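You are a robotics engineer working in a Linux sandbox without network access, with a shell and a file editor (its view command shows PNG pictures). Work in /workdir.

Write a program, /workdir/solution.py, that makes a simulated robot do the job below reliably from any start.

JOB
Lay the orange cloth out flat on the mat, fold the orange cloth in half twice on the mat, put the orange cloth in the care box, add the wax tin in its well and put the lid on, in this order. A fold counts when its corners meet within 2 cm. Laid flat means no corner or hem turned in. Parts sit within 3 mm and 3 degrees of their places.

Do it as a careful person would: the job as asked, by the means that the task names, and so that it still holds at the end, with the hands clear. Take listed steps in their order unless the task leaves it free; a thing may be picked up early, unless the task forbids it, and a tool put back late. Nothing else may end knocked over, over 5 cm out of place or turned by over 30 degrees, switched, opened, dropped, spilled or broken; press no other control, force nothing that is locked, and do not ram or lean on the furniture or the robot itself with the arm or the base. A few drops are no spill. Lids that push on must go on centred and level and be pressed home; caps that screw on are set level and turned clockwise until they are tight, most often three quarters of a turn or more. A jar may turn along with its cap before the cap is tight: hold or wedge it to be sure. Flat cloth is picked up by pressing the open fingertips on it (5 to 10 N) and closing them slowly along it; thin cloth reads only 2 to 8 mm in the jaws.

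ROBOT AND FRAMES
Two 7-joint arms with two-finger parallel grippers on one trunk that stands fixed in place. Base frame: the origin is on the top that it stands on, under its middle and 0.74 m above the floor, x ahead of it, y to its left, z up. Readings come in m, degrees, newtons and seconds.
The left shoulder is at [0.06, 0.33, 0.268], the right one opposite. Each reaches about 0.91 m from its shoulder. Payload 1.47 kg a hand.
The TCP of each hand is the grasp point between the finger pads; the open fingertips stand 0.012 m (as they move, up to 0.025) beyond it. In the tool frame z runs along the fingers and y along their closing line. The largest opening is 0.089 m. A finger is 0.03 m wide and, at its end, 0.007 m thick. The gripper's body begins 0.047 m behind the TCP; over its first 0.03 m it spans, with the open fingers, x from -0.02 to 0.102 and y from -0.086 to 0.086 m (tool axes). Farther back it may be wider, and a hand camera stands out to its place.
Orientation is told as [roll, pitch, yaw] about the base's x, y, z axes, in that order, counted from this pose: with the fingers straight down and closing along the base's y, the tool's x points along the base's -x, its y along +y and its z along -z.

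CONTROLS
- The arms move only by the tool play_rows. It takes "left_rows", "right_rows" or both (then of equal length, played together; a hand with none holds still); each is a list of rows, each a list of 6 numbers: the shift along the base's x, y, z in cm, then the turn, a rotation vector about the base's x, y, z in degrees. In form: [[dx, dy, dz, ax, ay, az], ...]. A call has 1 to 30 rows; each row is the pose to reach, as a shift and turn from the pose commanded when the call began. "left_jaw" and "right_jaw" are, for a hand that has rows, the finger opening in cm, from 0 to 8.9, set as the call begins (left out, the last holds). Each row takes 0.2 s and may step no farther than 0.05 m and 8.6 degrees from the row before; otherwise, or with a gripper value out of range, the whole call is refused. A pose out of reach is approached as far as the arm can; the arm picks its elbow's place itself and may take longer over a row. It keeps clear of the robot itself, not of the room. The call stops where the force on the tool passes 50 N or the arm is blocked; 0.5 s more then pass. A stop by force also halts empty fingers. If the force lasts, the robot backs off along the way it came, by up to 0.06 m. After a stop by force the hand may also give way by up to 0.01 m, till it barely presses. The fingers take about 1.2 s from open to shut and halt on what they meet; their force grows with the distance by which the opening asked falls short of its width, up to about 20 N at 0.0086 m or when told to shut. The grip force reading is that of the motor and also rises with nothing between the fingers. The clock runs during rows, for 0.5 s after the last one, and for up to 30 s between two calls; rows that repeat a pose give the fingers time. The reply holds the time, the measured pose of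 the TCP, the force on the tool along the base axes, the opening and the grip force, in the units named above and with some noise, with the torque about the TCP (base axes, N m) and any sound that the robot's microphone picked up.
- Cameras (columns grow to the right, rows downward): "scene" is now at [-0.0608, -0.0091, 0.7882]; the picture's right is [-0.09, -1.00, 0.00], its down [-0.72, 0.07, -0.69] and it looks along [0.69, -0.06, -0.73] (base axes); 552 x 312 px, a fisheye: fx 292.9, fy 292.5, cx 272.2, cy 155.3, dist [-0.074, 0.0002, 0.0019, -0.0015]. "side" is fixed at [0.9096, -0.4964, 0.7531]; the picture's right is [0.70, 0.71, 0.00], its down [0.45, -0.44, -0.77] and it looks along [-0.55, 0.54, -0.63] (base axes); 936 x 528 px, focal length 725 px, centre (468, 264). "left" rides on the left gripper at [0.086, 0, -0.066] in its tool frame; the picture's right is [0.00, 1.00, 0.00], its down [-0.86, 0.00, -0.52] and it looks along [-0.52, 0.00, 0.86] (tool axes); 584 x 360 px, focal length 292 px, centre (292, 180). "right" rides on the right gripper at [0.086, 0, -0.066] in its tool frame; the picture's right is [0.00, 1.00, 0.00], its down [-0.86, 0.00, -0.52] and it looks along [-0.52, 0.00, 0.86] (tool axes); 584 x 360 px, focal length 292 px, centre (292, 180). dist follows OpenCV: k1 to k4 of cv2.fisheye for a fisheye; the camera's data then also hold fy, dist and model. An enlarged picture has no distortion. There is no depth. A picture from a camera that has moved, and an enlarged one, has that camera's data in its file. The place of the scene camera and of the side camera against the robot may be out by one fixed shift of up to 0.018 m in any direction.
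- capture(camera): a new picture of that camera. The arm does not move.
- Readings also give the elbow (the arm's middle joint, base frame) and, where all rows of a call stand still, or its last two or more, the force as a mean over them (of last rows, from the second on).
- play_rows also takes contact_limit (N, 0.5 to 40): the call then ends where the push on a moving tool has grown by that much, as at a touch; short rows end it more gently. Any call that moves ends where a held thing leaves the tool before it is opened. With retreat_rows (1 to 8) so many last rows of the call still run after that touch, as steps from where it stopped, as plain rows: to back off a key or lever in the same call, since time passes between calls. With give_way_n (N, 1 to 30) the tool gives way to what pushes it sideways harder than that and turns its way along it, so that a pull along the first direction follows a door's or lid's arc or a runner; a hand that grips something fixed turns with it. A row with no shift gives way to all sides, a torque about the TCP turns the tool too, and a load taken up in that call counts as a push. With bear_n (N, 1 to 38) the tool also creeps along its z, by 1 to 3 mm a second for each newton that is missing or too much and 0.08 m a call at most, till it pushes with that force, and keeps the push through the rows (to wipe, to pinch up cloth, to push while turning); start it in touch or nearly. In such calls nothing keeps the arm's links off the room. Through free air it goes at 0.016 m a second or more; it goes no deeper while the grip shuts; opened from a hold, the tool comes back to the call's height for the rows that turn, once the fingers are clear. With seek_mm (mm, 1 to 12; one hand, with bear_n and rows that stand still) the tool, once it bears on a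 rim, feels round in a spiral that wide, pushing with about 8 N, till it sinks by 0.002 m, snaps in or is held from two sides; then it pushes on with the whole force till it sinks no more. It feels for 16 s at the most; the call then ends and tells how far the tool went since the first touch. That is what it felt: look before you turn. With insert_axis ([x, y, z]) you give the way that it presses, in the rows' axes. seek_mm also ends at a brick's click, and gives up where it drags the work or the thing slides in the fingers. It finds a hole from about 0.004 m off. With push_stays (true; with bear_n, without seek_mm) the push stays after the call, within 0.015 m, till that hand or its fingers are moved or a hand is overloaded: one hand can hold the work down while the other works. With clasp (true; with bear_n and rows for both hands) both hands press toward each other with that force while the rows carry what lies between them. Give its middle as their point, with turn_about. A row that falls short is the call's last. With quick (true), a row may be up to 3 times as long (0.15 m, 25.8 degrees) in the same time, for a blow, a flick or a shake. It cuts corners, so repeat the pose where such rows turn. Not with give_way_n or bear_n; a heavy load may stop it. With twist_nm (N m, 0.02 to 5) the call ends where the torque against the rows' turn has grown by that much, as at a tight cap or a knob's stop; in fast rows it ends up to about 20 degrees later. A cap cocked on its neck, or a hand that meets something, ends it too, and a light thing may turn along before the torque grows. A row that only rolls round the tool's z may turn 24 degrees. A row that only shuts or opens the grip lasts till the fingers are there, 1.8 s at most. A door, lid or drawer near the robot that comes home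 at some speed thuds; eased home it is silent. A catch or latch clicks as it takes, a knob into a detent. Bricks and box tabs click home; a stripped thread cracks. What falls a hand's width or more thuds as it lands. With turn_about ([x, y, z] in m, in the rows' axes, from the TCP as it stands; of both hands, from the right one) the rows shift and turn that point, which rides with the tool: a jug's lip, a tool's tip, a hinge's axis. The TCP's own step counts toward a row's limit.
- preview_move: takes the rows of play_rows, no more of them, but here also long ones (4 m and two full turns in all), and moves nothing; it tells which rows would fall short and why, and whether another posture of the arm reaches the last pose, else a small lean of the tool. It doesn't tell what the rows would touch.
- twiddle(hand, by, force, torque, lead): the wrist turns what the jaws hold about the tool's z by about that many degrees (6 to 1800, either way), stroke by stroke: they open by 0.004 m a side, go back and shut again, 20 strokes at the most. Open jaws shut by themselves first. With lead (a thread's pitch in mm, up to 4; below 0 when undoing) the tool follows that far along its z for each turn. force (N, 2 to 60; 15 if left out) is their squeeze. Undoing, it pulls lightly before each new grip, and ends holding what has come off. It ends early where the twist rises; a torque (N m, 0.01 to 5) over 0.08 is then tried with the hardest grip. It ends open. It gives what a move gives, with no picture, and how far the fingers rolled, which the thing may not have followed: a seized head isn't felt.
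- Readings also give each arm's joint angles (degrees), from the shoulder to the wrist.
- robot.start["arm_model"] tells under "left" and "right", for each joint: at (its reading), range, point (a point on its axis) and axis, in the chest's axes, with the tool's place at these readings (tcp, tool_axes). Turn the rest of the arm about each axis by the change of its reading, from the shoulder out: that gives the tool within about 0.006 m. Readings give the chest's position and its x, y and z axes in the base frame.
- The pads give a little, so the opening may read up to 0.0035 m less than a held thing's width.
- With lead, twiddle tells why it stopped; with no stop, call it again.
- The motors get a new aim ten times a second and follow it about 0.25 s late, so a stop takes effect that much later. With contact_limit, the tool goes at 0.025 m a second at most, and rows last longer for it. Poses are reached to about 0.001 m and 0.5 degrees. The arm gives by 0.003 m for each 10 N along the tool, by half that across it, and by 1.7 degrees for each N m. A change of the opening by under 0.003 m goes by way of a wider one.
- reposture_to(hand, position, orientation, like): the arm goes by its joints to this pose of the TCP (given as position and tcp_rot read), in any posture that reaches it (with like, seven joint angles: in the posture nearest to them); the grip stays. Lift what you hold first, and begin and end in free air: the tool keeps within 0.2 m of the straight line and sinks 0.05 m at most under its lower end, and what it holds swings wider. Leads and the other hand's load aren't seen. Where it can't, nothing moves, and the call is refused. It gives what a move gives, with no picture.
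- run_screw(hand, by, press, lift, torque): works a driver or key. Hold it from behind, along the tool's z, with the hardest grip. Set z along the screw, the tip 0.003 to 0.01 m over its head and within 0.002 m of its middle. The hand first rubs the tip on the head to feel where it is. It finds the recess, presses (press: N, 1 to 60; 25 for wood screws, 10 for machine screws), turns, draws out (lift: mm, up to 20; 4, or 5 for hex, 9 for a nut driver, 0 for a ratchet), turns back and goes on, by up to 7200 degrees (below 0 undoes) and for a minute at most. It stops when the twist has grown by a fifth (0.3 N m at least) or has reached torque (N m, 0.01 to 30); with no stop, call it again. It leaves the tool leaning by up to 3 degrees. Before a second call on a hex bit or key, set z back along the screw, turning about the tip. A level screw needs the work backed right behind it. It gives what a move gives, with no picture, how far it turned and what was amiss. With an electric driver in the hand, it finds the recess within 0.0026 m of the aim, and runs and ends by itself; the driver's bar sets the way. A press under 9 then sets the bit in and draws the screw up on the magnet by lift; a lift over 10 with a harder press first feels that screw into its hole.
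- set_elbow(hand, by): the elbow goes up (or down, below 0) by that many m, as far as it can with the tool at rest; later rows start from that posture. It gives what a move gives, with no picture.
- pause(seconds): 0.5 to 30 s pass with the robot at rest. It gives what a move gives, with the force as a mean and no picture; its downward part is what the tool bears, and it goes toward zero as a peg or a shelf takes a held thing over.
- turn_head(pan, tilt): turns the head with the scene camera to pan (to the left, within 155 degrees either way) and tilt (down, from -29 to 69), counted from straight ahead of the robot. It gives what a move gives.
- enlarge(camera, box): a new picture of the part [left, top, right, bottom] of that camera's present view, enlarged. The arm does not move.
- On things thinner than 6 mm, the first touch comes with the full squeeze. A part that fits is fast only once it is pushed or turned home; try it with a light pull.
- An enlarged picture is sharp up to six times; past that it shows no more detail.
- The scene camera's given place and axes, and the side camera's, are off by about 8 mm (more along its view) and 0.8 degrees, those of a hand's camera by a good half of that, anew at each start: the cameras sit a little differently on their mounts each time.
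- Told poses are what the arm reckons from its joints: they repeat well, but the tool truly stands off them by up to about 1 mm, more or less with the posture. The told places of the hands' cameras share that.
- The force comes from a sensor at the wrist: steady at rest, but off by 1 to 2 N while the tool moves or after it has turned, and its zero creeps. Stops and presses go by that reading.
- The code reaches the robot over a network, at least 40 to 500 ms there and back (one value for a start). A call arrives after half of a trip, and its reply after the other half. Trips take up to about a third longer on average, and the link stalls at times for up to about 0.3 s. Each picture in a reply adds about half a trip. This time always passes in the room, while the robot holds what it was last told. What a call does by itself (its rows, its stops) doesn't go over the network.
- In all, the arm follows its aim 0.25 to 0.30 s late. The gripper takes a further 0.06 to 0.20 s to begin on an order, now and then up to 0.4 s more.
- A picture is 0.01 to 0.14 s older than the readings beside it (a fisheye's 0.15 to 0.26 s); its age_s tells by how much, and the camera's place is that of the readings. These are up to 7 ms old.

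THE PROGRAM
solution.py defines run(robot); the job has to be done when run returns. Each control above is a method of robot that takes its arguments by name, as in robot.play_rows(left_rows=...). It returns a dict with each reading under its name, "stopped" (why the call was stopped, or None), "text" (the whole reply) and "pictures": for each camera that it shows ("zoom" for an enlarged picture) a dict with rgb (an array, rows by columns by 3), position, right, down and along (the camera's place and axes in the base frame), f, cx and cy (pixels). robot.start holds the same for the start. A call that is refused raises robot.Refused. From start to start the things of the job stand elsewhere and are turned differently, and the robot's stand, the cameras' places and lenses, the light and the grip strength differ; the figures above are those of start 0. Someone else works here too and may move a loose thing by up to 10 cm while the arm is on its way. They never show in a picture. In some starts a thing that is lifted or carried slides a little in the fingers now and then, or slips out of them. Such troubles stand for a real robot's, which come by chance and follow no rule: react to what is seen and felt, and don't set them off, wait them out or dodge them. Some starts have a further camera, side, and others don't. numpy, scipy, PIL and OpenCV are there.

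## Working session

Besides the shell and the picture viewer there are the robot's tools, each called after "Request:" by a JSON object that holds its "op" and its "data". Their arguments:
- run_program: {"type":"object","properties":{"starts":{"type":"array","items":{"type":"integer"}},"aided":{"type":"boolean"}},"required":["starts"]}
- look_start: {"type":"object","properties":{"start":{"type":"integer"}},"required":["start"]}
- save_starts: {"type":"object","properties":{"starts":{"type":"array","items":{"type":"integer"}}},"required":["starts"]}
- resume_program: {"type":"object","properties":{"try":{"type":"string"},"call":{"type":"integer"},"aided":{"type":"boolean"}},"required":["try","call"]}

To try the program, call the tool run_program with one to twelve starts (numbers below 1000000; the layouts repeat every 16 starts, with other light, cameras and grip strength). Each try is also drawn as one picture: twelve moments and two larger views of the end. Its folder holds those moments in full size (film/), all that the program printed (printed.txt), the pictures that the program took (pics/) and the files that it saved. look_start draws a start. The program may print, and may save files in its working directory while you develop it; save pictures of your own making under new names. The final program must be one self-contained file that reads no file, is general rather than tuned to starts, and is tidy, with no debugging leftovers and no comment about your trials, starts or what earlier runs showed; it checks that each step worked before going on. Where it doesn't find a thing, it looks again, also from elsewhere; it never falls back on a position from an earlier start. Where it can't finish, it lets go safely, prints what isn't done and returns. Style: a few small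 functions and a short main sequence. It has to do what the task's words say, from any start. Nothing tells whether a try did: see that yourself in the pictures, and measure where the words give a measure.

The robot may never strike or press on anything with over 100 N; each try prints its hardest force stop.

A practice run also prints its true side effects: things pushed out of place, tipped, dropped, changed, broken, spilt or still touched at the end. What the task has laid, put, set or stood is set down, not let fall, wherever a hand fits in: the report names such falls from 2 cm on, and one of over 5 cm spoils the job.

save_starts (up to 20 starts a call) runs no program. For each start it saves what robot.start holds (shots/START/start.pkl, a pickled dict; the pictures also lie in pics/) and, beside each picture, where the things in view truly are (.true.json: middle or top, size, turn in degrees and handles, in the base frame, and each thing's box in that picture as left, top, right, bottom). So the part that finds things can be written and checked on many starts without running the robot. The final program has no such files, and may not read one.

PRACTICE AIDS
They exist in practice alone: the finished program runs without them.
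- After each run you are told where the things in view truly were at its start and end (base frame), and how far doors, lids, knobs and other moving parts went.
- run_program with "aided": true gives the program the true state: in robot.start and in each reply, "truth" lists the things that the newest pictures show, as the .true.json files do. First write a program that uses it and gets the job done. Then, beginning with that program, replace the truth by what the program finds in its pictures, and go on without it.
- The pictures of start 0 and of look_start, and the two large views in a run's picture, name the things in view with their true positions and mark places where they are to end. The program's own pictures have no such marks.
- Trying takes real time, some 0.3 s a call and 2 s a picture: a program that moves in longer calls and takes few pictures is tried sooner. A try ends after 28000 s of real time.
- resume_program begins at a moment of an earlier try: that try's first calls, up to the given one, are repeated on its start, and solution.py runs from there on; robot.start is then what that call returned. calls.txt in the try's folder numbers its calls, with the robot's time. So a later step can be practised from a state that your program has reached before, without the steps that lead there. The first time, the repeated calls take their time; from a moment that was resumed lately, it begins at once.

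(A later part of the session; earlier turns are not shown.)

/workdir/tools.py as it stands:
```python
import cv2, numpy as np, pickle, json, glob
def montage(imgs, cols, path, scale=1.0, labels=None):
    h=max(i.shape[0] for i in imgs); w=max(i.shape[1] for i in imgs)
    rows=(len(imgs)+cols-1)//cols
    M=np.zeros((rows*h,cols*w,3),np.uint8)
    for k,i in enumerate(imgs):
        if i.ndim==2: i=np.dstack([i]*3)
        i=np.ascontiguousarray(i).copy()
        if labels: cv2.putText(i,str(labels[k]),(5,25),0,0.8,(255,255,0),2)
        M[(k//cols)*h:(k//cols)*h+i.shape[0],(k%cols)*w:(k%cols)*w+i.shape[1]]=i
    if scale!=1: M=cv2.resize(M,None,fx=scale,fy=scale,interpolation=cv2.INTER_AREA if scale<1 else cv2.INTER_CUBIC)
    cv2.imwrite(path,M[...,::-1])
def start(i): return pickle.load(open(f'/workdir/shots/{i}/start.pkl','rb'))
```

View /workdir/tmp/side.png

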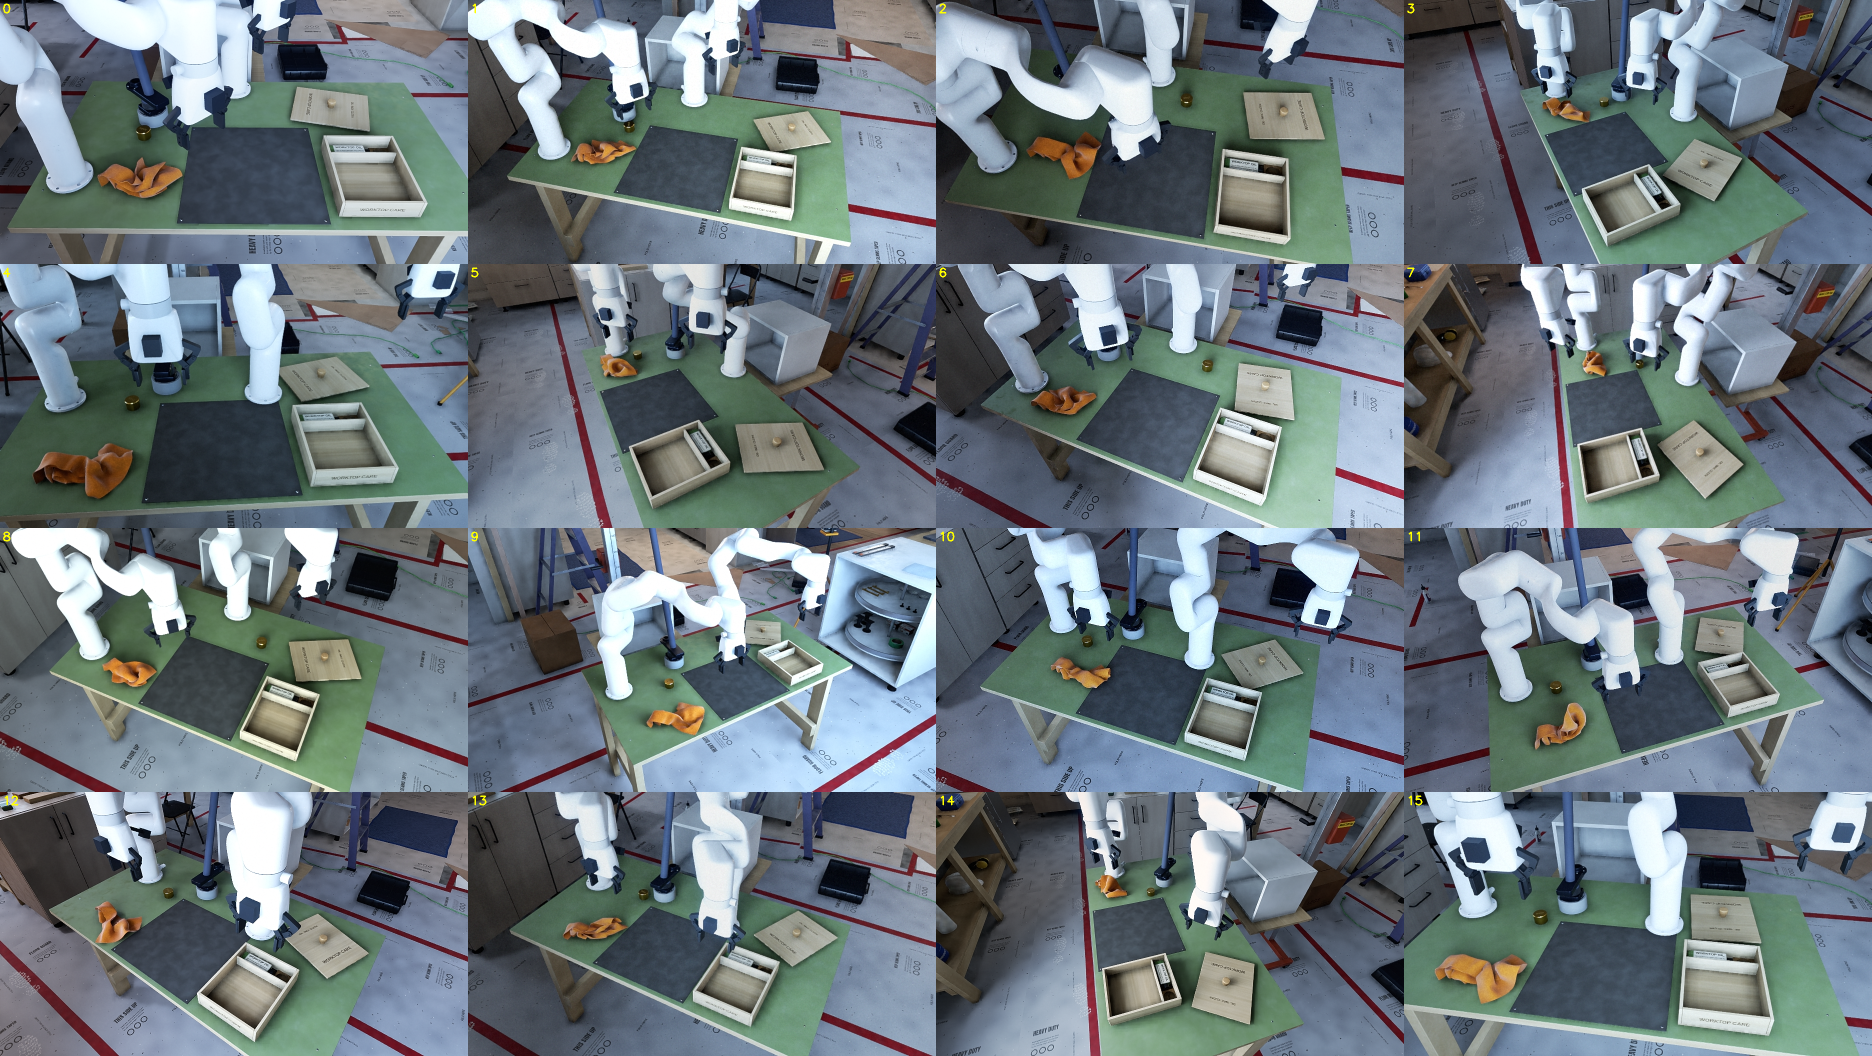

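View /workdir/tmp/scene.png

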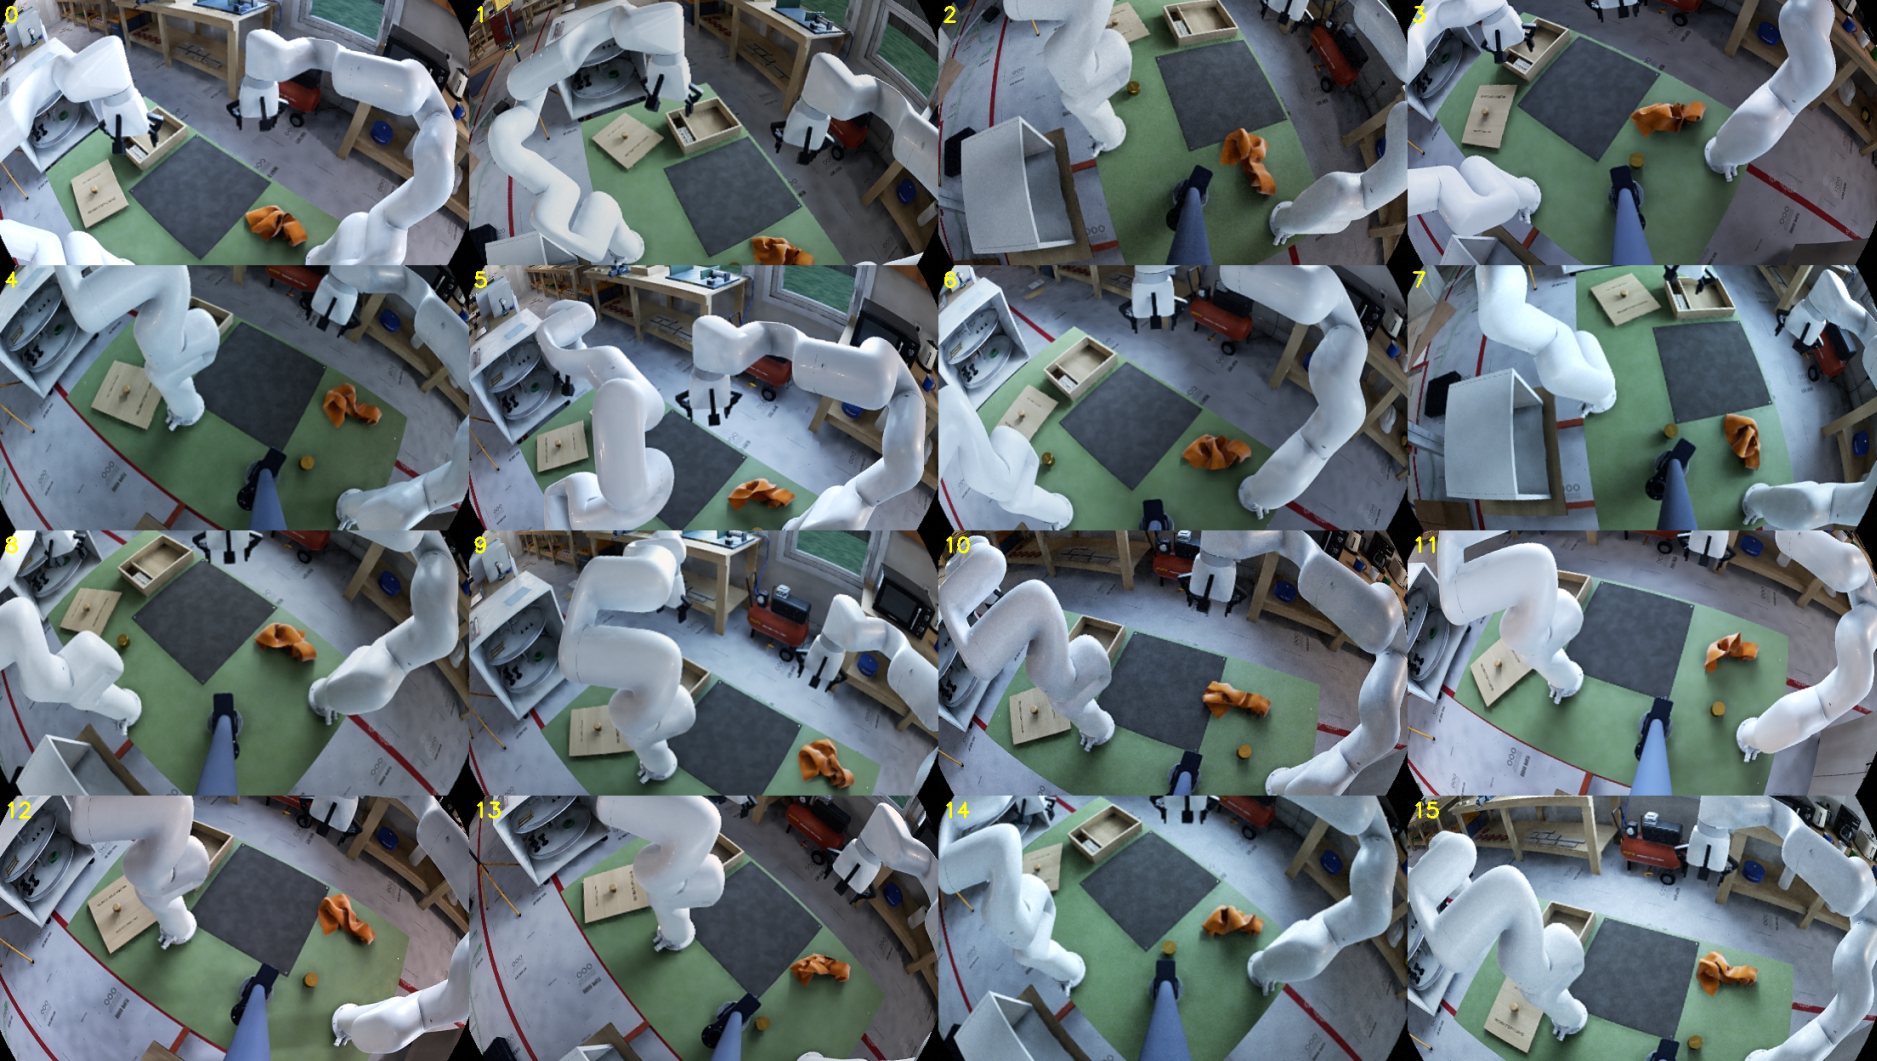

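Request:
{"op": "look_start", "data": {"start": 4}}

```text
clock: 0.0
left_position: [0.1865, 0.7106, 0.3349]
left_tcp_rot: [0.1, 0.0, 0.0]
left_contact_force: [0.0, 0.0, 0.0]
left_torque: [0.0, 0.0, 0.0]
left_opening: 0.0888
left_gripper_force: 0.1
left_joint angles: [-67.5, -15.2, -3.5, 115.2, -1.0, 80.0, 109.2]
left_elbow: [0.047, 0.3071, 0.565]
right_position: [0.3871, 0.0601, 0.2938]
right_tcp_rot: [0.0, 0.0, 0.0]
right_contact_force: [0.0, 0.0, 0.0]
right_torque: [0.0, 0.0, 0.0]
right_opening: 0.0888
right_gripper_force: 0.1
right_joint angles: [46.1, 5.9, 4.2, 99.0, -0.5, 75.1, -129.6]
right_elbow: [0.1141, -0.268, 0.554]
chest position: [0.0, -0.0, 0.2681]
chest axes: [[1.0, 0.0, 0.0], [0.0, 1.0, 0.0], [0.0, 0.0, 1.0]]
head pan, tilt: [33.3, 65.2]
pictures: runs/002_start4/pics/000_scene.png, runs/002_start4/pics/000_right.png, runs/002_start4/pics/000_left.png, runs/002_start4/pics/000_side.png
```

```bash
cd /workdir; cat > solution.py <<'E'
import numpy as np, json, time
def run(robot):
    print([m for m in dir(robot) if not m.startswith('_')])
    print(json.dumps(robot.start.get('truth'),default=str))
    r=robot.capture(camera='side'); print(r['text']); print(r.keys())
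    for t in r['truth'] if isinstance(r['truth'],list) else []:
        print(t)
    r=robot.enlarge(camera='side',box=[560,260,820,460]); print(r['text'], {k:v for k,v in r['pictures']['zoom'].items() if k!='rgb'}, r['pictures']['zoom']['rgb'].shape)
    r=robot.enlarge(camera='side',box=[50,350,290,485])
    r=robot.play_rows(left_rows=[[0,0,0,0,0,0]]); print(r['text'], r['pictures'].keys(), r.keys())
    r=robot.preview_move(left_rows=[[10,-10,-10,0,0,0],[60,0,-10,0,0,0]]); print(r['text'], r.keys())
    r=robot.turn_head(pan=0,tilt=60); print(r['text'], r['pictures'].keys())
    r=robot.enlarge(camera='scene',box=[200,100,400,250]); print(r['text'], {k:v for k,v in r['pictures']['zoom'].items() if k!='rgb'}, r['pictures']['zoom']['rgb'].shape)
    r=robot.enlarge(camera='left',box=[200,100,400,250]); print(r['text'], {k:v for k,v in r['pictures']['zoom'].items() if k!='rgb'}, r['pictures']['zoom']['rgb'].shape)
E
```

```text
(no output)
```

Request:
{"op": "run_program", "data": {"starts": [4], "aided": true}}

```text
start 4: the program ran to its end; ended at 4 s after 8 calls; force stops 0; side effects: none; picture: runs/003_start4/film.png
truly, at the start (base frame, m): orange cloth middle [0.379, -0.179, 0.02], its own corners [[0.411, -0.291, 0.001], [0.414, -0.195, 0.004], [0.278, -0.149, 0.001], [0.458, -0.134, 0.001]], 28% lying open; mat top [0.29, 0.18, 0.003], turned 90.0 degrees; care box top [0.358, 0.505, 0.005], turned 90.0 degrees; wax tin middle [0.108, -0.1, 0.016], turned 55.0 degrees; box lid middle [-0.012, 0.545, 0.02], turned 16.0 degrees; care box middle [0.329, 0.505, 0.028], turned 90.0 degrees; oil flask middle [0.232, 0.474, 0.018], turned 90.0 degrees
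truly, at the end (base frame, m): orange cloth middle [0.379, -0.179, 0.02], its own corners [[0.411, -0.291, 0.001], [0.414, -0.195, 0.004], [0.278, -0.149, 0.001], [0.458, -0.134, 0.001]], 28% lying open; mat top [0.29, 0.18, 0.003], turned 90.0 degrees; care box top [0.358, 0.505, 0.005], turned 90.0 degrees; wax tin middle [0.108, -0.1, 0.016], turned 55.0 degrees; box lid middle [-0.012, 0.545, 0.02], turned 16.0 degrees; care box middle [0.329, 0.505, 0.028], turned 90.0 degrees; oil flask middle [0.232, 0.474, 0.018], turned 90.0 degrees
0.1]
right_mean force: [-0.12, -0.05, -0.02]
right_torque: [0.0, -0.03, 0.0]
right_opening: 0.0888
right_gripper_force: 0.0
right_joint angles: [46.0, 5.9, 4.2, 99.0, -0.5, 75.1, -129.6]
right_elbow: [0.1141, -0.268, 0.554]
left joints allow a turn about the tool's z of: [340.0, -70.0]
chest position: [0.0, -0.0, 0.2681]
chest axes: [[1.0, 0.0, 0.0], [0.0, 1.0, 0.0], [0.0, 0.0, 1.0]]
head pan, tilt: [33.3, 65.2] dict_keys([]) dict_keys(['stopped', 'text', 'clock', 'left_position', 'left_tcp_rot', 'left_contact_force', 'left_mean force', 'left_torque', 'left_opening', 'left_gripper_force', 'left_joint angles', 'left_elbow', 'right_position', 'right_tcp_rot', 'right_contact_force', 'right_mean force', 'right_torque', 'right_opening', 'right_gripper_force', 'right_joint angles', 'right_elbow', "left joints allow a turn about the tool's z of", 'chest position', 'chest axes', 'head pan, tilt', 'truth', 'pictures'])
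left hand would fall short: row 2 (row 2: the arm is stretched; short by 0.138 m and 0.0 degrees; no clear posture reaches the last pose from here) dict_keys(['stopped', 'text', 'left hand would fall short', 'truth', 'pictures'])
clock: 3.1
left_position: [0.1865, 0.7106, 0.3349]
left_tcp_rot: [0.0, 0.0, 0.0]
left_contact_force: [0.1, -0.2, 0.0]
left_torque: [0.03, 0.0, -0.01]
left_opening: 0.0888
left_gripper_force: 0.1
left_joint angles: [-67.5, -15.2, -3.5, 115.2, -1.0, 80.0, 109.2]
left_elbow: [0.047, 0.3071, 0.565]
right_position: [0.3871, 0.0601, 0.2938]
right_tcp_rot: [0.0, 0.0, 0.0]
right_contact_force: [-0.2, -0.1, -0.1]
right_torque: [0.01, -0.03, 0.0]
right_opening: 0.0888
right_gripper_force: 0.0
right_joint angles: [46.1, 5.9, 4.2, 99.0, -0.5, 75.1, -129.6]
right_elbow: [0.1141, -0.268, 0.554]
chest position: [0.0, -0.0, 0.2681]
chest axes: [[1.0, 0.0, 0.0], [0.0, 1.0, 0.0], [0.0, 0.0, 1.0]]
head pan, tilt: [-0.1, 60.1] dict_keys([])
2.47 times; it has an f, cx and cy of its own {'position': array([-7.920e-02, -1.000e-04,  7.668e-01]), 'right': array([-0.0015, -1.    ,  0.    ]), 'down': array([-0.8667,  0.0013, -0.4989]), 'along': array([ 4.989e-01, -7.000e-04, -8.667e-01]), 'f': 723.0, 'cx': 191.2, 'cy': 217.5, 'age_s': 0.199} (552, 552, 3)
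2.40 times; it has an f, cx and cy of its own {'position': array([0.0991, 0.7102, 0.4012]), 'right': array([-0.001 ,  1.    ,  0.0014]), 'down': array([8.552e-01, 2.000e-04, 5.182e-01]), 'along': array([ 0.5182,  0.0018, -0.8552]), 'f': 701.9, 'cx': 272.8, 'cy': 192.0, 'age_s': 0.105} (360, 584, 3)
```

```bash
cd /workdir; ls -R runs/003_start4; head -c 5000 runs/003_start4/printed.txt; cat runs/003_start4/calls.txt
```

```text
runs/003_start4:
calls.txt
film
film.png
pics
printed.txt
solution.py

runs/003_start4/film:
00_0s.png
01_0s.png
02_0s.png
03_0s.png
04_0s.png
05_0s.png
06_4s.png
07_4s.png
08_4s.png
09_4s.png
10_4s.png
11_4s.png

runs/003_start4/pics:
000_left.json
000_left.png
000_right.json
000_right.png
000_scene.json
000_scene.png
000_side.json
000_side.png
001_side.json
001_side.png
002_zoom.json
002_zoom.png
003_zoom.json
003_zoom.png
007_zoom.json
007_zoom.png
008_zoom.json
008_zoom.png
['Refused', 'start']
[{"name": "orange cloth", "centre": [0.379, -0.179, 0.02], "corners": [[0.411, -0.291, 0.001], [0.466, -0.118, 0.004], [0.314, -0.066, 0.009], [0.278, -0.149, 0.001]], "top_z": 0.062, "own_corners": [[0.411, -0.291, 0.001], [0.414, -0.195, 0.004], [0.278, -0.149, 0.001], [0.458, -0.134, 0.001]], "lies_open": 0.28}, {"name": "mat", "top": [0.29, 0.18, 0.003], "size": [0.39, 0.39], "yaw": 90.0}, {"name": "care box", "top": [0.358, 0.505, 0.005], "size": [0.191, 0.183], "yaw": 90.0}, {"name": "wax tin", "centre": [0.108, -0.1, 0.016], "size": [0.046, 0.046, 0.032], "yaw": 55.0, "tilt": 0, "foot_top_z": [0.0, 0.032]}, {"name": "box lid", "centre": [-0.012, 0.545, 0.02], "size": [0.211, 0.262, 0.039], "yaw": 16.0, "tilt": 0, "foot_top_z": [0.0, 0.039]}, {"name": "care box", "centre": [0.329, 0.505, 0.028], "size": [0.211, 0.262, 0.056], "yaw": 90.0, "tilt":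 0, "foot_top_z": [0.0, 0.056]}, {"name": "oil flask", "centre": [0.232, 0.474, 0.018], "size": [0.126, 0.04, 0.026], "yaw": 90.0, "tilt": 0, "foot_top_z": [0.005, 0.031]}]
taken
dict_keys(['stopped', 'text', 'taken', 'truth', 'pictures'])
{'name': 'orange cloth', 'centre': [0.379, -0.179, 0.02], 'corners': [[0.411, -0.291, 0.001], [0.466, -0.118, 0.004], [0.314, -0.066, 0.009], [0.278, -0.149, 0.001]], 'top_z': 0.062, 'own_corners': [[0.411, -0.291, 0.001], [0.414, -0.195, 0.004], [0.278, -0.149, 0.001], [0.458, -0.134, 0.001]], 'lies_open': 0.28}
{'name': 'mat', 'top': [0.29, 0.18, 0.003], 'size': [0.39, 0.39], 'yaw': 90.0}
{'name': 'care box', 'top': [0.358, 0.505, 0.005], 'size': [0.191, 0.183], 'yaw': 90.0}
{'name': 'wax tin', 'centre': [0.108, -0.1, 0.016], 'size': [0.046, 0.046, 0.032], 'yaw': 55.0, 'tilt': 0, 'foot_top_z': [0.0, 0.032]}
{'name': 'box lid', 'centre': [-0.012, 0.545, 0.02], 'size': [0.211, 0.262, 0.039], 'yaw': 16.0, 'tilt': 0, 'foot_top_z': [0.0, 0.039]}
{'name': 'care box', 'centre': [0.329, 0.505, 0.028], 'size': [0.211, 0.262, 0.056], 'yaw': 90.0, 'tilt': 0, 'foot_top_z': [0.0, 0.056]}
{'name': 'oil flask', 'centre': [0.232, 0.474, 0.018], 'size': [0.126, 0.04, 0.026], 'yaw': 90.0, 'tilt': 0, 'foot_top_z': [0.005, 0.031]}
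2.64 times; it has an f, cx and cy of its own {'position': array([1.0163, 0.1768, 0.6996]), 'right': array([0.0515, 0.9987, 0.    ]), 'down': array([ 0.5989, -0.0309, -0.8002]), 'along': array([-0.7991,  0.0412, -0.5997]), 'f': 1836.5, 'cx': -118.1, 'cy': 10.6, 'age_s': 0.1} (528, 936, 3)
clock: 1.5
left_position: [0.1865, 0.7106, 0.3349]
left_tcp_rot: [0.0, 0.0, 0.0]
left_contact_force: [0.1, -0.1, 0.0]
left_mean force: [0.1, -0.1, 0.02]
left_torque: [0.01, 0.0, 0.0]
left_opening: 0.0888
left_gripper_force: 0.1
left_joint angles: [-67.5, -15.2, -3.5, 115.2, -1.0, 80.0, 109.2]
left_elbow: [0.047, 0.3071, 0.565]
right_position: [0.3871, 0.0601, 0.2938]
right_tcp_rot: [0.0, 0.0, 0.0]
right_contact_force: [-0.2, 0.0, 0.1]
right_mean force: [-0.12, -0.05, -0.02]
right_torque: [0.0, -0.03, 0.0]
right_opening: 0.0888
right_gripper_force: 0.0
right_joint angles: [46.0, 5.9, 4.2, 99.0, -0.5, 75.1, -129.6]
right_elbow: [0.1141, -0.268, 0.554]
left joints allow a turn about the tool's z of: [340.0, -70.0]
chest position: [0.0, -0.0, 0.2681]
chest axes: [[1.0, 0.0, 0.0], [0.0, 1.0, 0.0], [0.0, 0.0, 1.0]]
head pan, tilt: [33.3, 65.2] dict_keys([]) dict_keys(['stopped', 'text', 'clock', 'left_position', 'left_tcp_rot', 'left_contact_force', 'left_mean force', 'left_torque', 'left_opening', 'left_gripper_force', 'left_joint angles', 'left_elbow', 'right_position', 'right_tcp_rot', 'right_contact_force', 'right_mean force', 'right_torque', 'right_opening', 'right_gripper_force', 'right_joint angles', 'right_elbow', "left joints allow a turn about the tool's z of", 'chest position', 'chest axes', 'head pan, tilt', 'truth', 'pictures'])
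left hand would fall short: row 2 (row 2: the arm is stretched; short by 0.138 m and 0.0 degrees; no clear posture reaches the last pose from here) dict_keys(['stopped', 'text', 'left hand would fall short', 'truth', 'pictures'])
clock: 3.1
left_position: [0.1865, 0.7106, 0.3349]
left_tcp_rot: [0.0, 0.0, 0.0]
left_contact_force: [0.1, -0.2, 0.0]
left_torque: [0.03, 0.0, -0.01]
left_opening: 0.0888
left_gripper_force: 0.1
left_joint angles: [-67.5, -15.2, -3.5, 115.2, -1.0, 80.0, 109.2]
left_elbow: [0.047, 0.3071, 0.565]
right_position: [0.3871, 0.0601, 0.2938]
right_tcp_rot: [0.0, 0.0, 0.0]
right_contact_force: [-0.2, -0.1, -0.1]
right_torque: [0.01, -0.03, 0.0]
right_opening: 0.0888
right_gripper_force: 0.0
right_joint angles: [46.1, 5.9, 4.2, 99.0, -0.5, 75.1, -129.6]
right_elbow: [0.1141, -0.268, 0.554]
chest position: [0.0, -0.0, 0.2681]
chest axes: [[1.0, 0.0, 0.0], [0.0, 1.0, 0.0], [0.0, 0.0, 1.0]]
head pan, tilt: [-0.1, 60.1] dict_keys([])
2.47 times; it has an f, cx and cy of its own {'position': array([-7.920e-02, -1.000e-04,  7.668e-01]), 'right': array([-0.0015, -1.    ,  0.    ]), 'down': array([-0.8667,  0.0013, -0.4989]), 'along': array([ 4.989e-01, -7.000e-04, -8.61 0.1 s capture
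2 0.3 s enlarge
3 0.5 s enlarge
4 1.5 s play_rows
5 1.6 s preview_move
6 3.1 s turn_head
7 3.3 s enlarge
8 3.5 s enlarge
```

View /workdir/runs/002_start4/pics/000_side.png

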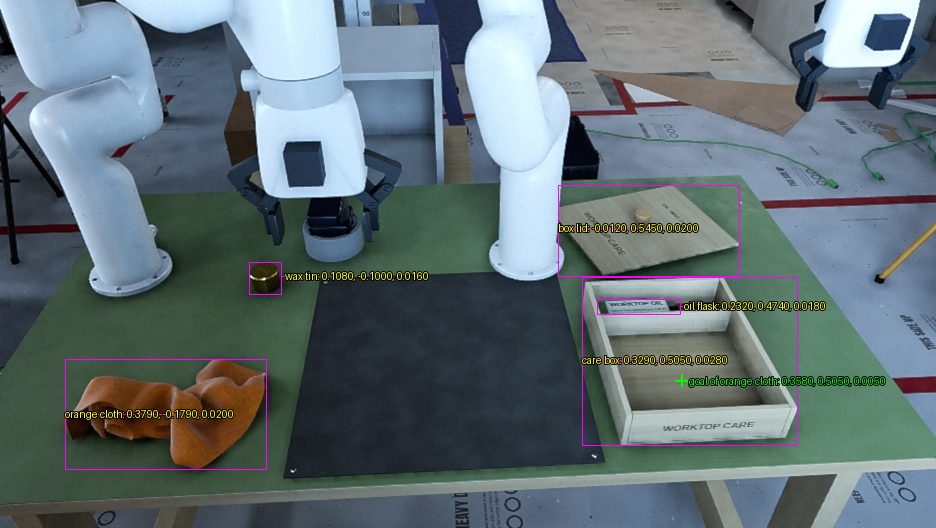

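View /workdir/runs/003_start4/pics/002_zoom.png

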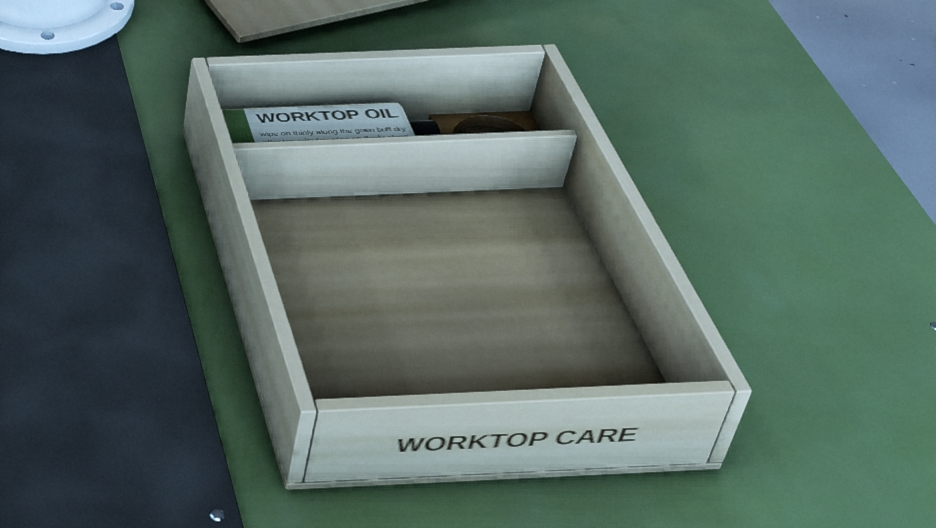

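View /workdir/runs/003_start4/pics/003_zoom.png

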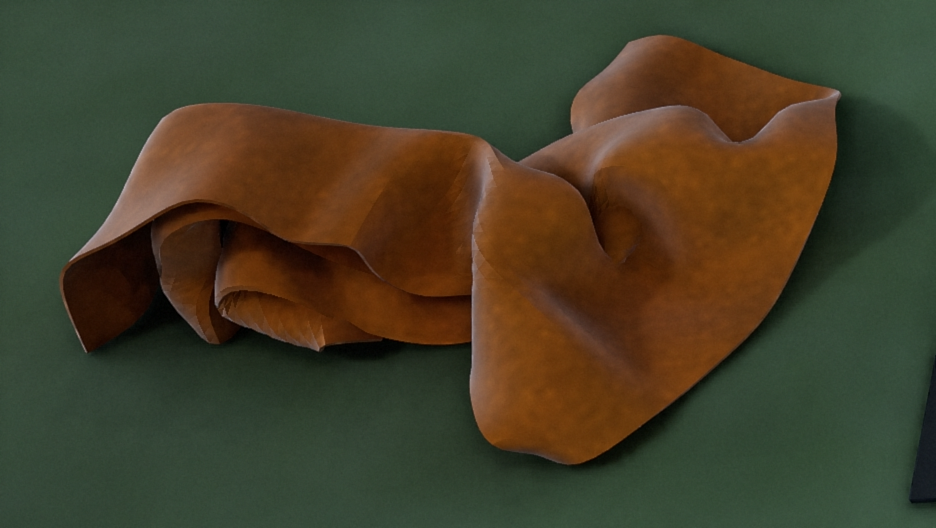

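```bash
mkdir -p /workdir/src && cd /workdir && cat > src/lib0.py <<'E'
import numpy as np, cv2, json, time, pickle
from scipy.spatial.transform import Rotation as Rot, Slerp
np.set_printoptions(precision=4, suppress=True, linewidth=160)
SH={'left':np.array([.06,.33]),'right':np.array([.06,-.33])}
R0=np.diag([-1.,1,-1])
def wrap(a): return (a+180)%360-180
def u(a): a=np.radians(a); return np.array([np.cos(a),np.sin(a),0.])
def ang(v): return np.degrees(np.arctan2(v[1],v[0]))
def down(phi,tilt=0,toward=None):
    """camera side toward phi; fingers lean by tilt toward heading `toward`"""
    R=Rot.from_euler('z',phi+180,degrees=True).as_matrix()@R0
    if tilt:
        t=phi if toward is None else toward
        R=Rot.from_rotvec(np.radians(tilt)*u(t-90)).as_matrix()@R
    return R
class B:
    def __init__(s,robot):
        s.r=robot; s.st=robot.start; s.truth=robot.start.get('truth')
    def upd(s,r):
        if 'left_position' in r: s.st=r
        if r.get('stopped'): print('   STOP',r['stopped'])
        return r
    def p(s,h): return np.array(s.st[h+'_position'],float)
    def R(s,h): return Rot.from_euler('xyz',s.st[h+'_tcp_rot'],degrees=True).as_matrix()@R0
    def az(s,h,p=None): return ang((s.p(h) if p is None else np.array(p))[:2]-SH[h])
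    def show(s,tag=''):
        for h in SH: print(tag,h,'t',s.st['clock'],s.st[h+'_position'],s.st[h+'_tcp_rot'],'F',s.st[h+'_contact_force'],'open',s.st[h+'_opening'],s.st[h+'_gripper_force'],'q',s.st[h+'_joint angles'])
    def play(s,paths,jaw=None,**kw):
        n=len(next(iter(paths.values())))
        base={h:(s.p(h),s.R(h)) for h in paths}
        for i in range(0,n,30):
            a={}
            for h,P in paths.items():
                p0,Ra=base[h]
                a[h+'_rows']=[[*((p-p0)*100),*Rot.from_matrix(R@Ra.T).as_rotvec(degrees=True)] for p,R in P[i:i+30]]
                a[h+'_rows']=np.round(a[h+'_rows'],3).tolist()
                if jaw and h in jaw and i==0: a[h+'_jaw']=jaw[h]*100
                base[h]=P[min(i+29,n-1)]
            r=s.upd(s.r.play_rows(**a,**kw))
            if r['stopped']: break
        return r
    def line(s,way,step=.04,astep=8,jaw=None,**kw):
        """way: {hand:[(p,R or None),...]}"""
        cur={h:(s.p(h),s.R(h)) for h in way}; paths={h:[] for h in way}
        for k in range(len(next(iter(way.values())))):
            nx={h:(np.array(way[h][k][0],float),cur[h][1] if way[h][k][1] is None else way[h][k][1]) for h in way}
            n=max(1,*[int(np.ceil(max(np.linalg.norm(nx[h][0]-cur[h][0])/step,np.degrees(Rot.from_matrix(nx[h][1]@cur[h][1].T).magnitude())/astep))) for h in way])
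            for h in way:
                rv=Rot.from_matrix(nx[h][1]@cur[h][1].T).as_rotvec()
                for t in np.arange(1,n+1)/n:
                    paths[h].append((cur[h][0]+(nx[h][0]-cur[h][0])*t,Rot.from_rotvec(rv*t).as_matrix()@cur[h][1]))
            cur=nx
        return s.play(paths,jaw,**kw)
    def split(s,R):
        z=R[:,2]; ax=np.cross([0,0,-1.],z); n=np.linalg.norm(ax)
        rv=ax/n*np.arctan2(n,-z[2]) if n>1e-9 else np.zeros(3)
        return ang((Rot.from_rotvec(-rv).as_matrix()@R)[:,0]),rv
    def travel(s,goals,jaw=None,step=.04):
        """polar way round the shoulder, wrist turn kept within range"""
        f={};n=1
        for h,(p,R) in goals.items():
            p=np.array(p,float); p0=s.p(h); ph0,rv0=s.split(s.R(h)); ph1,rv1=s.split(R)
            a0,a1=s.az(h),s.az(h,p); j7=s.st[h+'_joint angles'][6]*(1 if h=='left' else -1)
            r0=j7+wrap(ph0-a0-j7); r1=wrap(ph1-a1)
            A=np.array([np.linalg.norm(p0[:2]-SH[h]),a0,p0[2],r0,*rv0]); Bq=np.array([np.linalg.norm(p[:2]-SH[h]),a1,p[2],r1,*rv1])
            def at(t,A=A,Bq=Bq,h=h):
                q=A+(Bq-A)*t
                return np.array([*SH[h],q[2]])+q[0]*u(q[1]),Rot.from_rotvec(q[4:]).as_matrix()@down(q[1]+q[3])
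            f[h]=at
            P=[at(t) for t in np.linspace(0,1,21)]
            n=max(n,int(np.ceil(20*max(max(np.linalg.norm(b[0]-a[0])/step,np.degrees(Rot.from_matrix(b[1]@a[1].T).magnitude())/8) for a,b in zip(P,P[1:])))))
        return s.play({h:[f[h](t) for t in np.arange(1,n+1)/n] for h in goals},jaw)
    def rows(s,h,rows,jaw=None,**kw):
        a={h+'_rows':rows}
        if jaw is not None: a[h+'_jaw']=jaw*100
        return s.upd(s.r.play_rows(**a,**kw))
    def cap(s,c):
        r=s.r.capture(camera=c); s.truth=r.get('truth',s.truth); return r['pictures'][c]
    def zoom(s,c,box):
        r=s.r.enlarge(camera=c,box=[int(b) for b in box]); s.truth=r.get('truth',s.truth); return r['pictures']['zoom']
    def thing(s,n):
        return [t for t in s.truth if t['name']==n][-1]
def lookpose(target,dist,phi,slant=0):
    """TCP pose whose camera looks at target from dist; slant 0 = straight down"""
    R=down(phi,31.2-slant)
    al=R@np.array([-.518,0,.855]); c=np.array(target)-al*dist
    return c-R@np.array([.086,0,-.066]),R
Z=[0,0,0,0,0,0]
E
cat > mk.sh <<'E'
#!/bin/bash
cd /workdir; cat "$@" > solution.py; python3 -m py_compile solution.py; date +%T
E
chmod +x mk.sh
cat > src/e1.py <<'E'
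def run(robot):
    b=B(robot); t0=time.time()
    box=b.thing('care box'); c=np.array(box['centre']); cl=b.thing('orange cloth'); lid=b.thing('box lid')
    cc=np.array(cl['centre'])
    b.travel({'left':lookpose(c,.33,b.az('left',c)),'right':lookpose(cc,.35,b.az('right',cc))}); b.show()
    b.cap('left'); b.cap('right')
    well=c+u(box['yaw'])*.065+u(box['yaw']+90)*.095
    b.travel({'left':lookpose(well,.22,box['yaw']-90)}); b.show(); b.cap('left')
    b.travel({'left':lookpose(lid['centre'],.33,b.az('left',lid['centre']))}); b.show(); b.cap('left')
    b.travel({'left':([.35,.5,.3],down(30))})
    b.travel({'right':(cc+[0,0,.1],down(b.az('right',cc)))}); b.show()
    b.line({'right':[([cc[0],cc[1],0.04],None)]}); b.show()
    r=b.line({'right':[([cc[0],cc[1],0.0],None)]},contact_limit=4); b.show(); print(r['text'][:300])
    b.cap('right');b.cap('side')
    r=b.rows('right',[Z]*10,jaw=0,bear_n=6); b.show(); print(r['text'][:300])
    b.cap('right');b.cap('side')
    b.line({'right':[([cc[0],cc[1],0.36],None)]}); b.show()
    b.travel({'right':([.35,.05,.36],down(60))}); b.show()
    b.cap('right');b.cap('side'); b.upd(robot.turn_head(pan=5,tilt=55)); b.cap('scene')
    print(b.thing('orange cloth'), time.time()-t0)
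E
./mk.sh src/lib0.py src/e1.py
```

```text
06:19:50
```

Request:
{"op": "run_program", "data": {"starts": [4], "aided": true}}

```text
start 4: the program ran to its end; ended at 32 s after 22 calls; force stops 0; side effects: care cloth is still touched; picture: runs/004_start4/film.png
truly, at the start (base frame, m): orange cloth middle [0.379, -0.179, 0.02], its own corners [[0.411, -0.291, 0.001], [0.414, -0.195, 0.004], [0.278, -0.149, 0.001], [0.458, -0.134, 0.001]], 28% lying open; mat top [0.29, 0.18, 0.003], turned 90.0 degrees; care box top [0.358, 0.505, 0.005], turned 90.0 degrees; wax tin middle [0.108, -0.1, 0.016], turned 55.0 degrees; box lid middle [-0.012, 0.545, 0.02], turned 16.0 degrees; care box middle [0.329, 0.505, 0.028], turned 90.0 degrees; oil flask middle [0.232, 0.474, 0.018], turned 90.0 degrees
truly, at the end (base frame, m): orange cloth middle [0.342, 0.052, 0.296], its own corners [[0.357, -0.011, 0.236], [0.371, 0.053, 0.193], [0.341, 0.053, 0.176], [0.375, 0.105, 0.291]], 14% lying open; mat top [0.29, 0.18, 0.003], turned 90.0 degrees; care box top [0.358, 0.505, 0.005], turned 90.0 degrees; wax tin middle [0.108, -0.1, 0.016], turned 55.0 degrees; box lid middle [-0.012, 0.545, 0.02], turned 16.0 degrees; care box middle [0.329, 0.505, 0.028], turned 90.0 degrees; oil flask middle [0.232, 0.474, 0.018], turned 90.0 degrees
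t t 17.7 [0.3495, 0.4993, 0.3004] [0.0, -0.1, -150.4] F [0.2, -0.3, 0.4] open 0.0888 0.0 q [-76.8, -36.2, 35.3, 130.6, 20.2, 80.9, -20.8]
 right t 17.7 [0.3792, -0.1791, 0.0404] [0.1, -0.1, -154.7] F [0.1, -0.2, 0.3] open 0.0888 0.1 q [10.6, 0.8, 14.7, 153.0, -0.6, 26.3, 0.5]
   STOP stopped in row 2 (right hand): the force on the tool changed by as much as was asked; the commanded pose now lies on the row's line, as far along as the tool got
 left t 19.6 [0.3495, 0.4993, 0.3004] [0.0, -0.1, -150.4] F [0.3, -0.2, 0.3] open 0.0888 0.0 q [-76.8, -36.2, 35.3, 130.6, 20.2, 80.9, -20.8]
 right t 19.6 [0.379, -0.1786, 0.0196] [0.2, 0.0, -154.6] F [0.0, 0.3, 2.1] open 0.0888 0.0 q [10.7, 5.1, 14.1, 153.2, -3.9, 21.9, 2.9]
clock: 19.6
left_position: [0.3495, 0.4993, 0.3004]
left_tcp_rot: [0.0, -0.1, -150.4]
left_contact_force: [0.3, -0.2, 0.3]
left_torque: [0.07, -0.01, 0.03]
left_opening: 0.0888
left_gripper_force: 0.0
left_joint angles: [-76.8, -36.2, 35.3, 130.6, 20.2, 80.9, -20.8]
left_elbow: [0.058, 0.1879, 0.529
 left t 25.1 [0.3495, 0.4993, 0.3004] [0.0, -0.1, -150.4] F [0.2, -0.4, 0.5] open 0.0888 0.1 q [-76.8, -36.2, 35.3, 130.6, 20.2, 80.9, -20.8]
 right t 25.1 [0.3812, -0.1778, 0.0339] [0.0, 0.4, -154.7] F [0.9, 0.4, 6.4] open 0.0123 20.9 q [10.5, 2.4, 14.6, 153.0, -1.4, 24.3, 1.0]
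clock: 25.1
left_position: [0.3495, 0.4993, 0.3004]
left_tcp_rot: [0.0, -0.1, -150.4]
left_contact_force: [0.2, -0.4, 0.5]
left_mean force: [0.05, -0.32, 0.51]
left_torque: [0.1, -0.01, 0.03]
left_opening: 0.0888
left_gripper_force: 0.1
left_joint angles: [-76.8, -36.2, 35.3, 130.6, 20.2, 80.9, -20.
 left t 28.0 [0.3495, 0.4992, 0.3004] [0.0, -0.1, -150.4] F [0.1, -0.4, 0.7] open 0.0888 0.1 q [-76.8, -36.2, 35.3, 130.6, 20.2, 80.9, -20.8]
 right t 28.0 [0.3766, -0.1806, 0.3562] [0.0, -0.1, -154.6] F [-0.4, -0.2, -0.4] open 0.0112 17.6 q [11.2, -25.0, 10.8, 119.5, 4.6, 85.2, -4.7]
 left t 30.1 [0.3495, 0.4993, 0.3004] [0.0, -0.1, -150.4] F [0.1, -0.1, 0.5] open 0.0888 0.0 q [-76.8, -36.2, 35.3, 130.6, 20.2, 80.9, -20.8]
 right t 30.1 [0.3499, 0.0506, 0.3614] [0.2, -0.1, -120.2] F [0.1, 0.1, -0.2] open 0.0059 5.9 q [24.9, 0.4, 28.1, 94.6, -0.5, 85.1, -6.7]
{'name': 'orange cloth', 'centre': [0.343, 0.052, 0.296], 'corners': [[0.329, -0.022, 0.249], [0.405, 0.079, 0.267], [0.35, 0.127, 0.294], [0.282, 0.031, 0.282]], 'top_z': 0.378, 'own_corners': [[0.359, -0.012, 0.237], [0.372, 0.053, 0.193], [0.342, 0.053, 0.176], [0.376, 0.105, 0.291]], 'lies_open': 0.14} 105.78771471977234
```

```bash
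cd /workdir; cat runs/004*/printed.txt | cut -c1-220; ls runs/004*/pics/*.png
```

```text
 left t 4.7 [0.2956, 0.4837, 0.2563] [-0.1, 31.1, -147.2] F [0.3, -0.3, 0.2] open 0.0888 0.2 q [-26.3, -72.1, -6.6, 171.2, -10.2, 49.9, 7.2]
 right t 4.7 [0.3435, -0.1964, 0.2682] [-0.4, 31.3, -155.0] F [-0.2, 0.3, 0.0] open 0.0888 0.0 q [17.4, -61.2, 7.3, 166.1, 11.4, 44.0, -8.4]
 left t 6.8 [0.1942, 0.5699, 0.147] [0.2, 31.4, -179.7] F [0.9, -0.5, 0.0] open 0.0888 0.1 q [-32.3, -63.0, -60.7, 170.0, -28.6, 47.3, -57.0]
 right t 6.8 [0.3437, -0.1961, 0.2683] [-0.2, 31.2, -154.8] F [-0.2, 0.4, -0.5] open 0.0888 0.0 q [17.5, -61.1, 7.3, 166.0, 11.4, 44.0, -8.5]
 left t 11.4 [0.0014, 0.508, 0.2494] [-0.1, 31.2, -71.2] F [0.2, -0.2, 0.1] open 0.0888 0.1 q [-110.8, -109.4, 1.6, 177.3, 2.5, 80.9, -1.8]
 right t 11.4 [0.3437, -0.1961, 0.2684] [-0.2, 31.2, -154.7] F [-0.3, 0.1, 0.0] open 0.0888 0.0 q [17.5, -61.1, 7.3, 166.0, 11.3, 44.0, -8.5]
 left t 16.4 [0.3495, 0.4994, 0.3004] [0.0, -0.1, -150.4] F [0.1, -0.5, 0.5] open 0.0888 0.2 q [-76.8, -36.2, 35.3, 130.6, 20.2, 80.9, -20.9]
 right t 16.4 [0.3791, -0.1787, 0.1204] [0.1, 0.0, -154.6] F [-0.3, -0.8, -0.1] open 0.0888 0.2 q [11.7, -13.1, 14.0, 149.8, 4.4, 43.0, -3.3]
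 left t 17.7 [0.3495, 0.4993, 0.3004] [0.0, -0.1, -150.4] F [0.2, -0.3, 0.4] open 0.0888 0.0 q [-76.8, -36.2, 35.3, 130.6, 20.2, 80.9, -20.8]
 right t 17.7 [0.3792, -0.1791, 0.0404] [0.1, -0.1, -154.7] F [0.1, -0.2, 0.3] open 0.0888 0.1 q [10.6, 0.8, 14.7, 153.0, -0.6, 26.3, 0.5]
   STOP stopped in row 2 (right hand): the force on the tool changed by as much as was asked; the commanded pose now lies on the row's line, as far along as the tool got
 left t 19.6 [0.3495, 0.4993, 0.3004] [0.0, -0.1, -150.4] F [0.3, -0.2, 0.3] open 0.0888 0.0 q [-76.8, -36.2, 35.3, 130.6, 20.2, 80.9, -20.8]
 right t 19.6 [0.379, -0.1786, 0.0196] [0.2, 0.0, -154.6] F [0.0, 0.3, 2.1] open 0.0888 0.0 q [10.7, 5.1, 14.1, 153.2, -3.9, 21.9, 2.9]
clock: 19.6
left_position: [0.3495, 0.4993, 0.3004]
left_tcp_rot: [0.0, -0.1, -150.4]
left_contact_force: [0.3, -0.2, 0.3]
left_torque: [0.07, -0.01, 0.03]
left_opening: 0.0888
left_gripper_force: 0.0
left_joint angles: [-76.8, -36.2, 35.3, 130.6, 20.2, 80.9, -20.8]
left_elbow: [0.058, 0.1879, 0.529
 left t 25.1 [0.3495, 0.4993, 0.3004] [0.0, -0.1, -150.4] F [0.2, -0.4, 0.5] open 0.0888 0.1 q [-76.8, -36.2, 35.3, 130.6, 20.2, 80.9, -20.8]
 right t 25.1 [0.3812, -0.1778, 0.0339] [0.0, 0.4, -154.7] F [0.9, 0.4, 6.4] open 0.0123 20.9 q [10.5, 2.4, 14.6, 153.0, -1.4, 24.3, 1.0]
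clock: 25.1
left_position: [0.3495, 0.4993, 0.3004]
left_tcp_rot: [0.0, -0.1, -150.4]
left_contact_force: [0.2, -0.4, 0.5]
left_mean force: [0.05, -0.32, 0.51]
left_torque: [0.1, -0.01, 0.03]
left_opening: 0.0888
left_gripper_force: 0.1
left_joint angles: [-76.8, -36.2, 35.3, 130.6, 20.2, 80.9, -20.
 left t 28.0 [0.3495, 0.4992, 0.3004] [0.0, -0.1, -150.4] F [0.1, -0.4, 0.7] open 0.0888 0.1 q [-76.8, -36.2, 35.3, 130.6, 20.2, 80.9, -20.8]
 right t 28.0 [0.3766, -0.1806, 0.3562] [0.0, -0.1, -154.6] F [-0.4, -0.2, -0.4] open 0.0112 17.6 q [11.2, -25.0, 10.8, 119.5, 4.6, 85.2, -4.7]
 left t 30.1 [0.3495, 0.4993, 0.3004] [0.0, -0.1, -150.4] F [0.1, -0.1, 0.5] open 0.0888 0.0 q [-76.8, -36.2, 35.3, 130.6, 20.2, 80.9, -20.8]
 right t 30.1 [0.3499, 0.0506, 0.3614] [0.2, -0.1, -120.2] F [0.1, 0.1, -0.2] open 0.0059 5.9 q [24.9, 0.4, 28.1, 94.6, -0.5, 85.1, -6.7]
{'name': 'orange cloth', 'centre': [0.343, 0.052, 0.296], 'corners': [[0.329, -0.022, 0.249], [0.405, 0.079, 0.267], [0.35, 0.127, 0.294], [0.282, 0.031, 0.282]], 'top_z': 0.378, 'own_corners': [[0.359, -0.012, 0.237], [
runs/004_start4/pics/000_left.png
runs/004_start4/pics/000_right.png
runs/004_start4/pics/000_scene.png
runs/004_start4/pics/000_side.png
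runs/004_start4/pics/002_left.png
runs/004_start4/pics/003_right.png
runs/004_start4/pics/006_left.png
runs/004_start4/pics/009_left.png
runs/004_start4/pics/015_right.png
runs/004_start4/pics/016_side.png
runs/004_start4/pics/019_right.png
runs/004_start4/pics/020_side.png
runs/004_start4/pics/023_right.png
runs/004_start4/pics/025_side.png
runs/004_start4/pics/027_scene.png
```

```bash
cd /workdir; cat > mont.py <<'E'
import sys,cv2,glob,os
from tools import montage
# usage: mont.py cols scale files...
cols=int(sys.argv[1]); sc=float(sys.argv[2]); fs=[g for f in sys.argv[3:] for g in sorted(glob.glob(f))]
ims=[cv2.imread(f)[...,::-1] for f in fs]
h=min(i.shape[0] for i in ims) if os.environ.get('MINH') else 360
ims=[cv2.resize(i,None,fx=h/i.shape[0],fy=h/i.shape[0],interpolation=cv2.INTER_AREA) for i in ims]
montage(ims,cols,'/workdir/tmp/m.png',sc,[os.path.basename(f)[:-4] for f in fs])
E
P=runs/004_start4/pics; python3 mont.py 3 1 $P/002_left.png $P/006_left.png $P/009_left.png $P/003_right.png $P/015_right.png $P/019_right.png $P/023_right.png $P/025_side.png $P/027_scene.png
```

```text
(no output)
```

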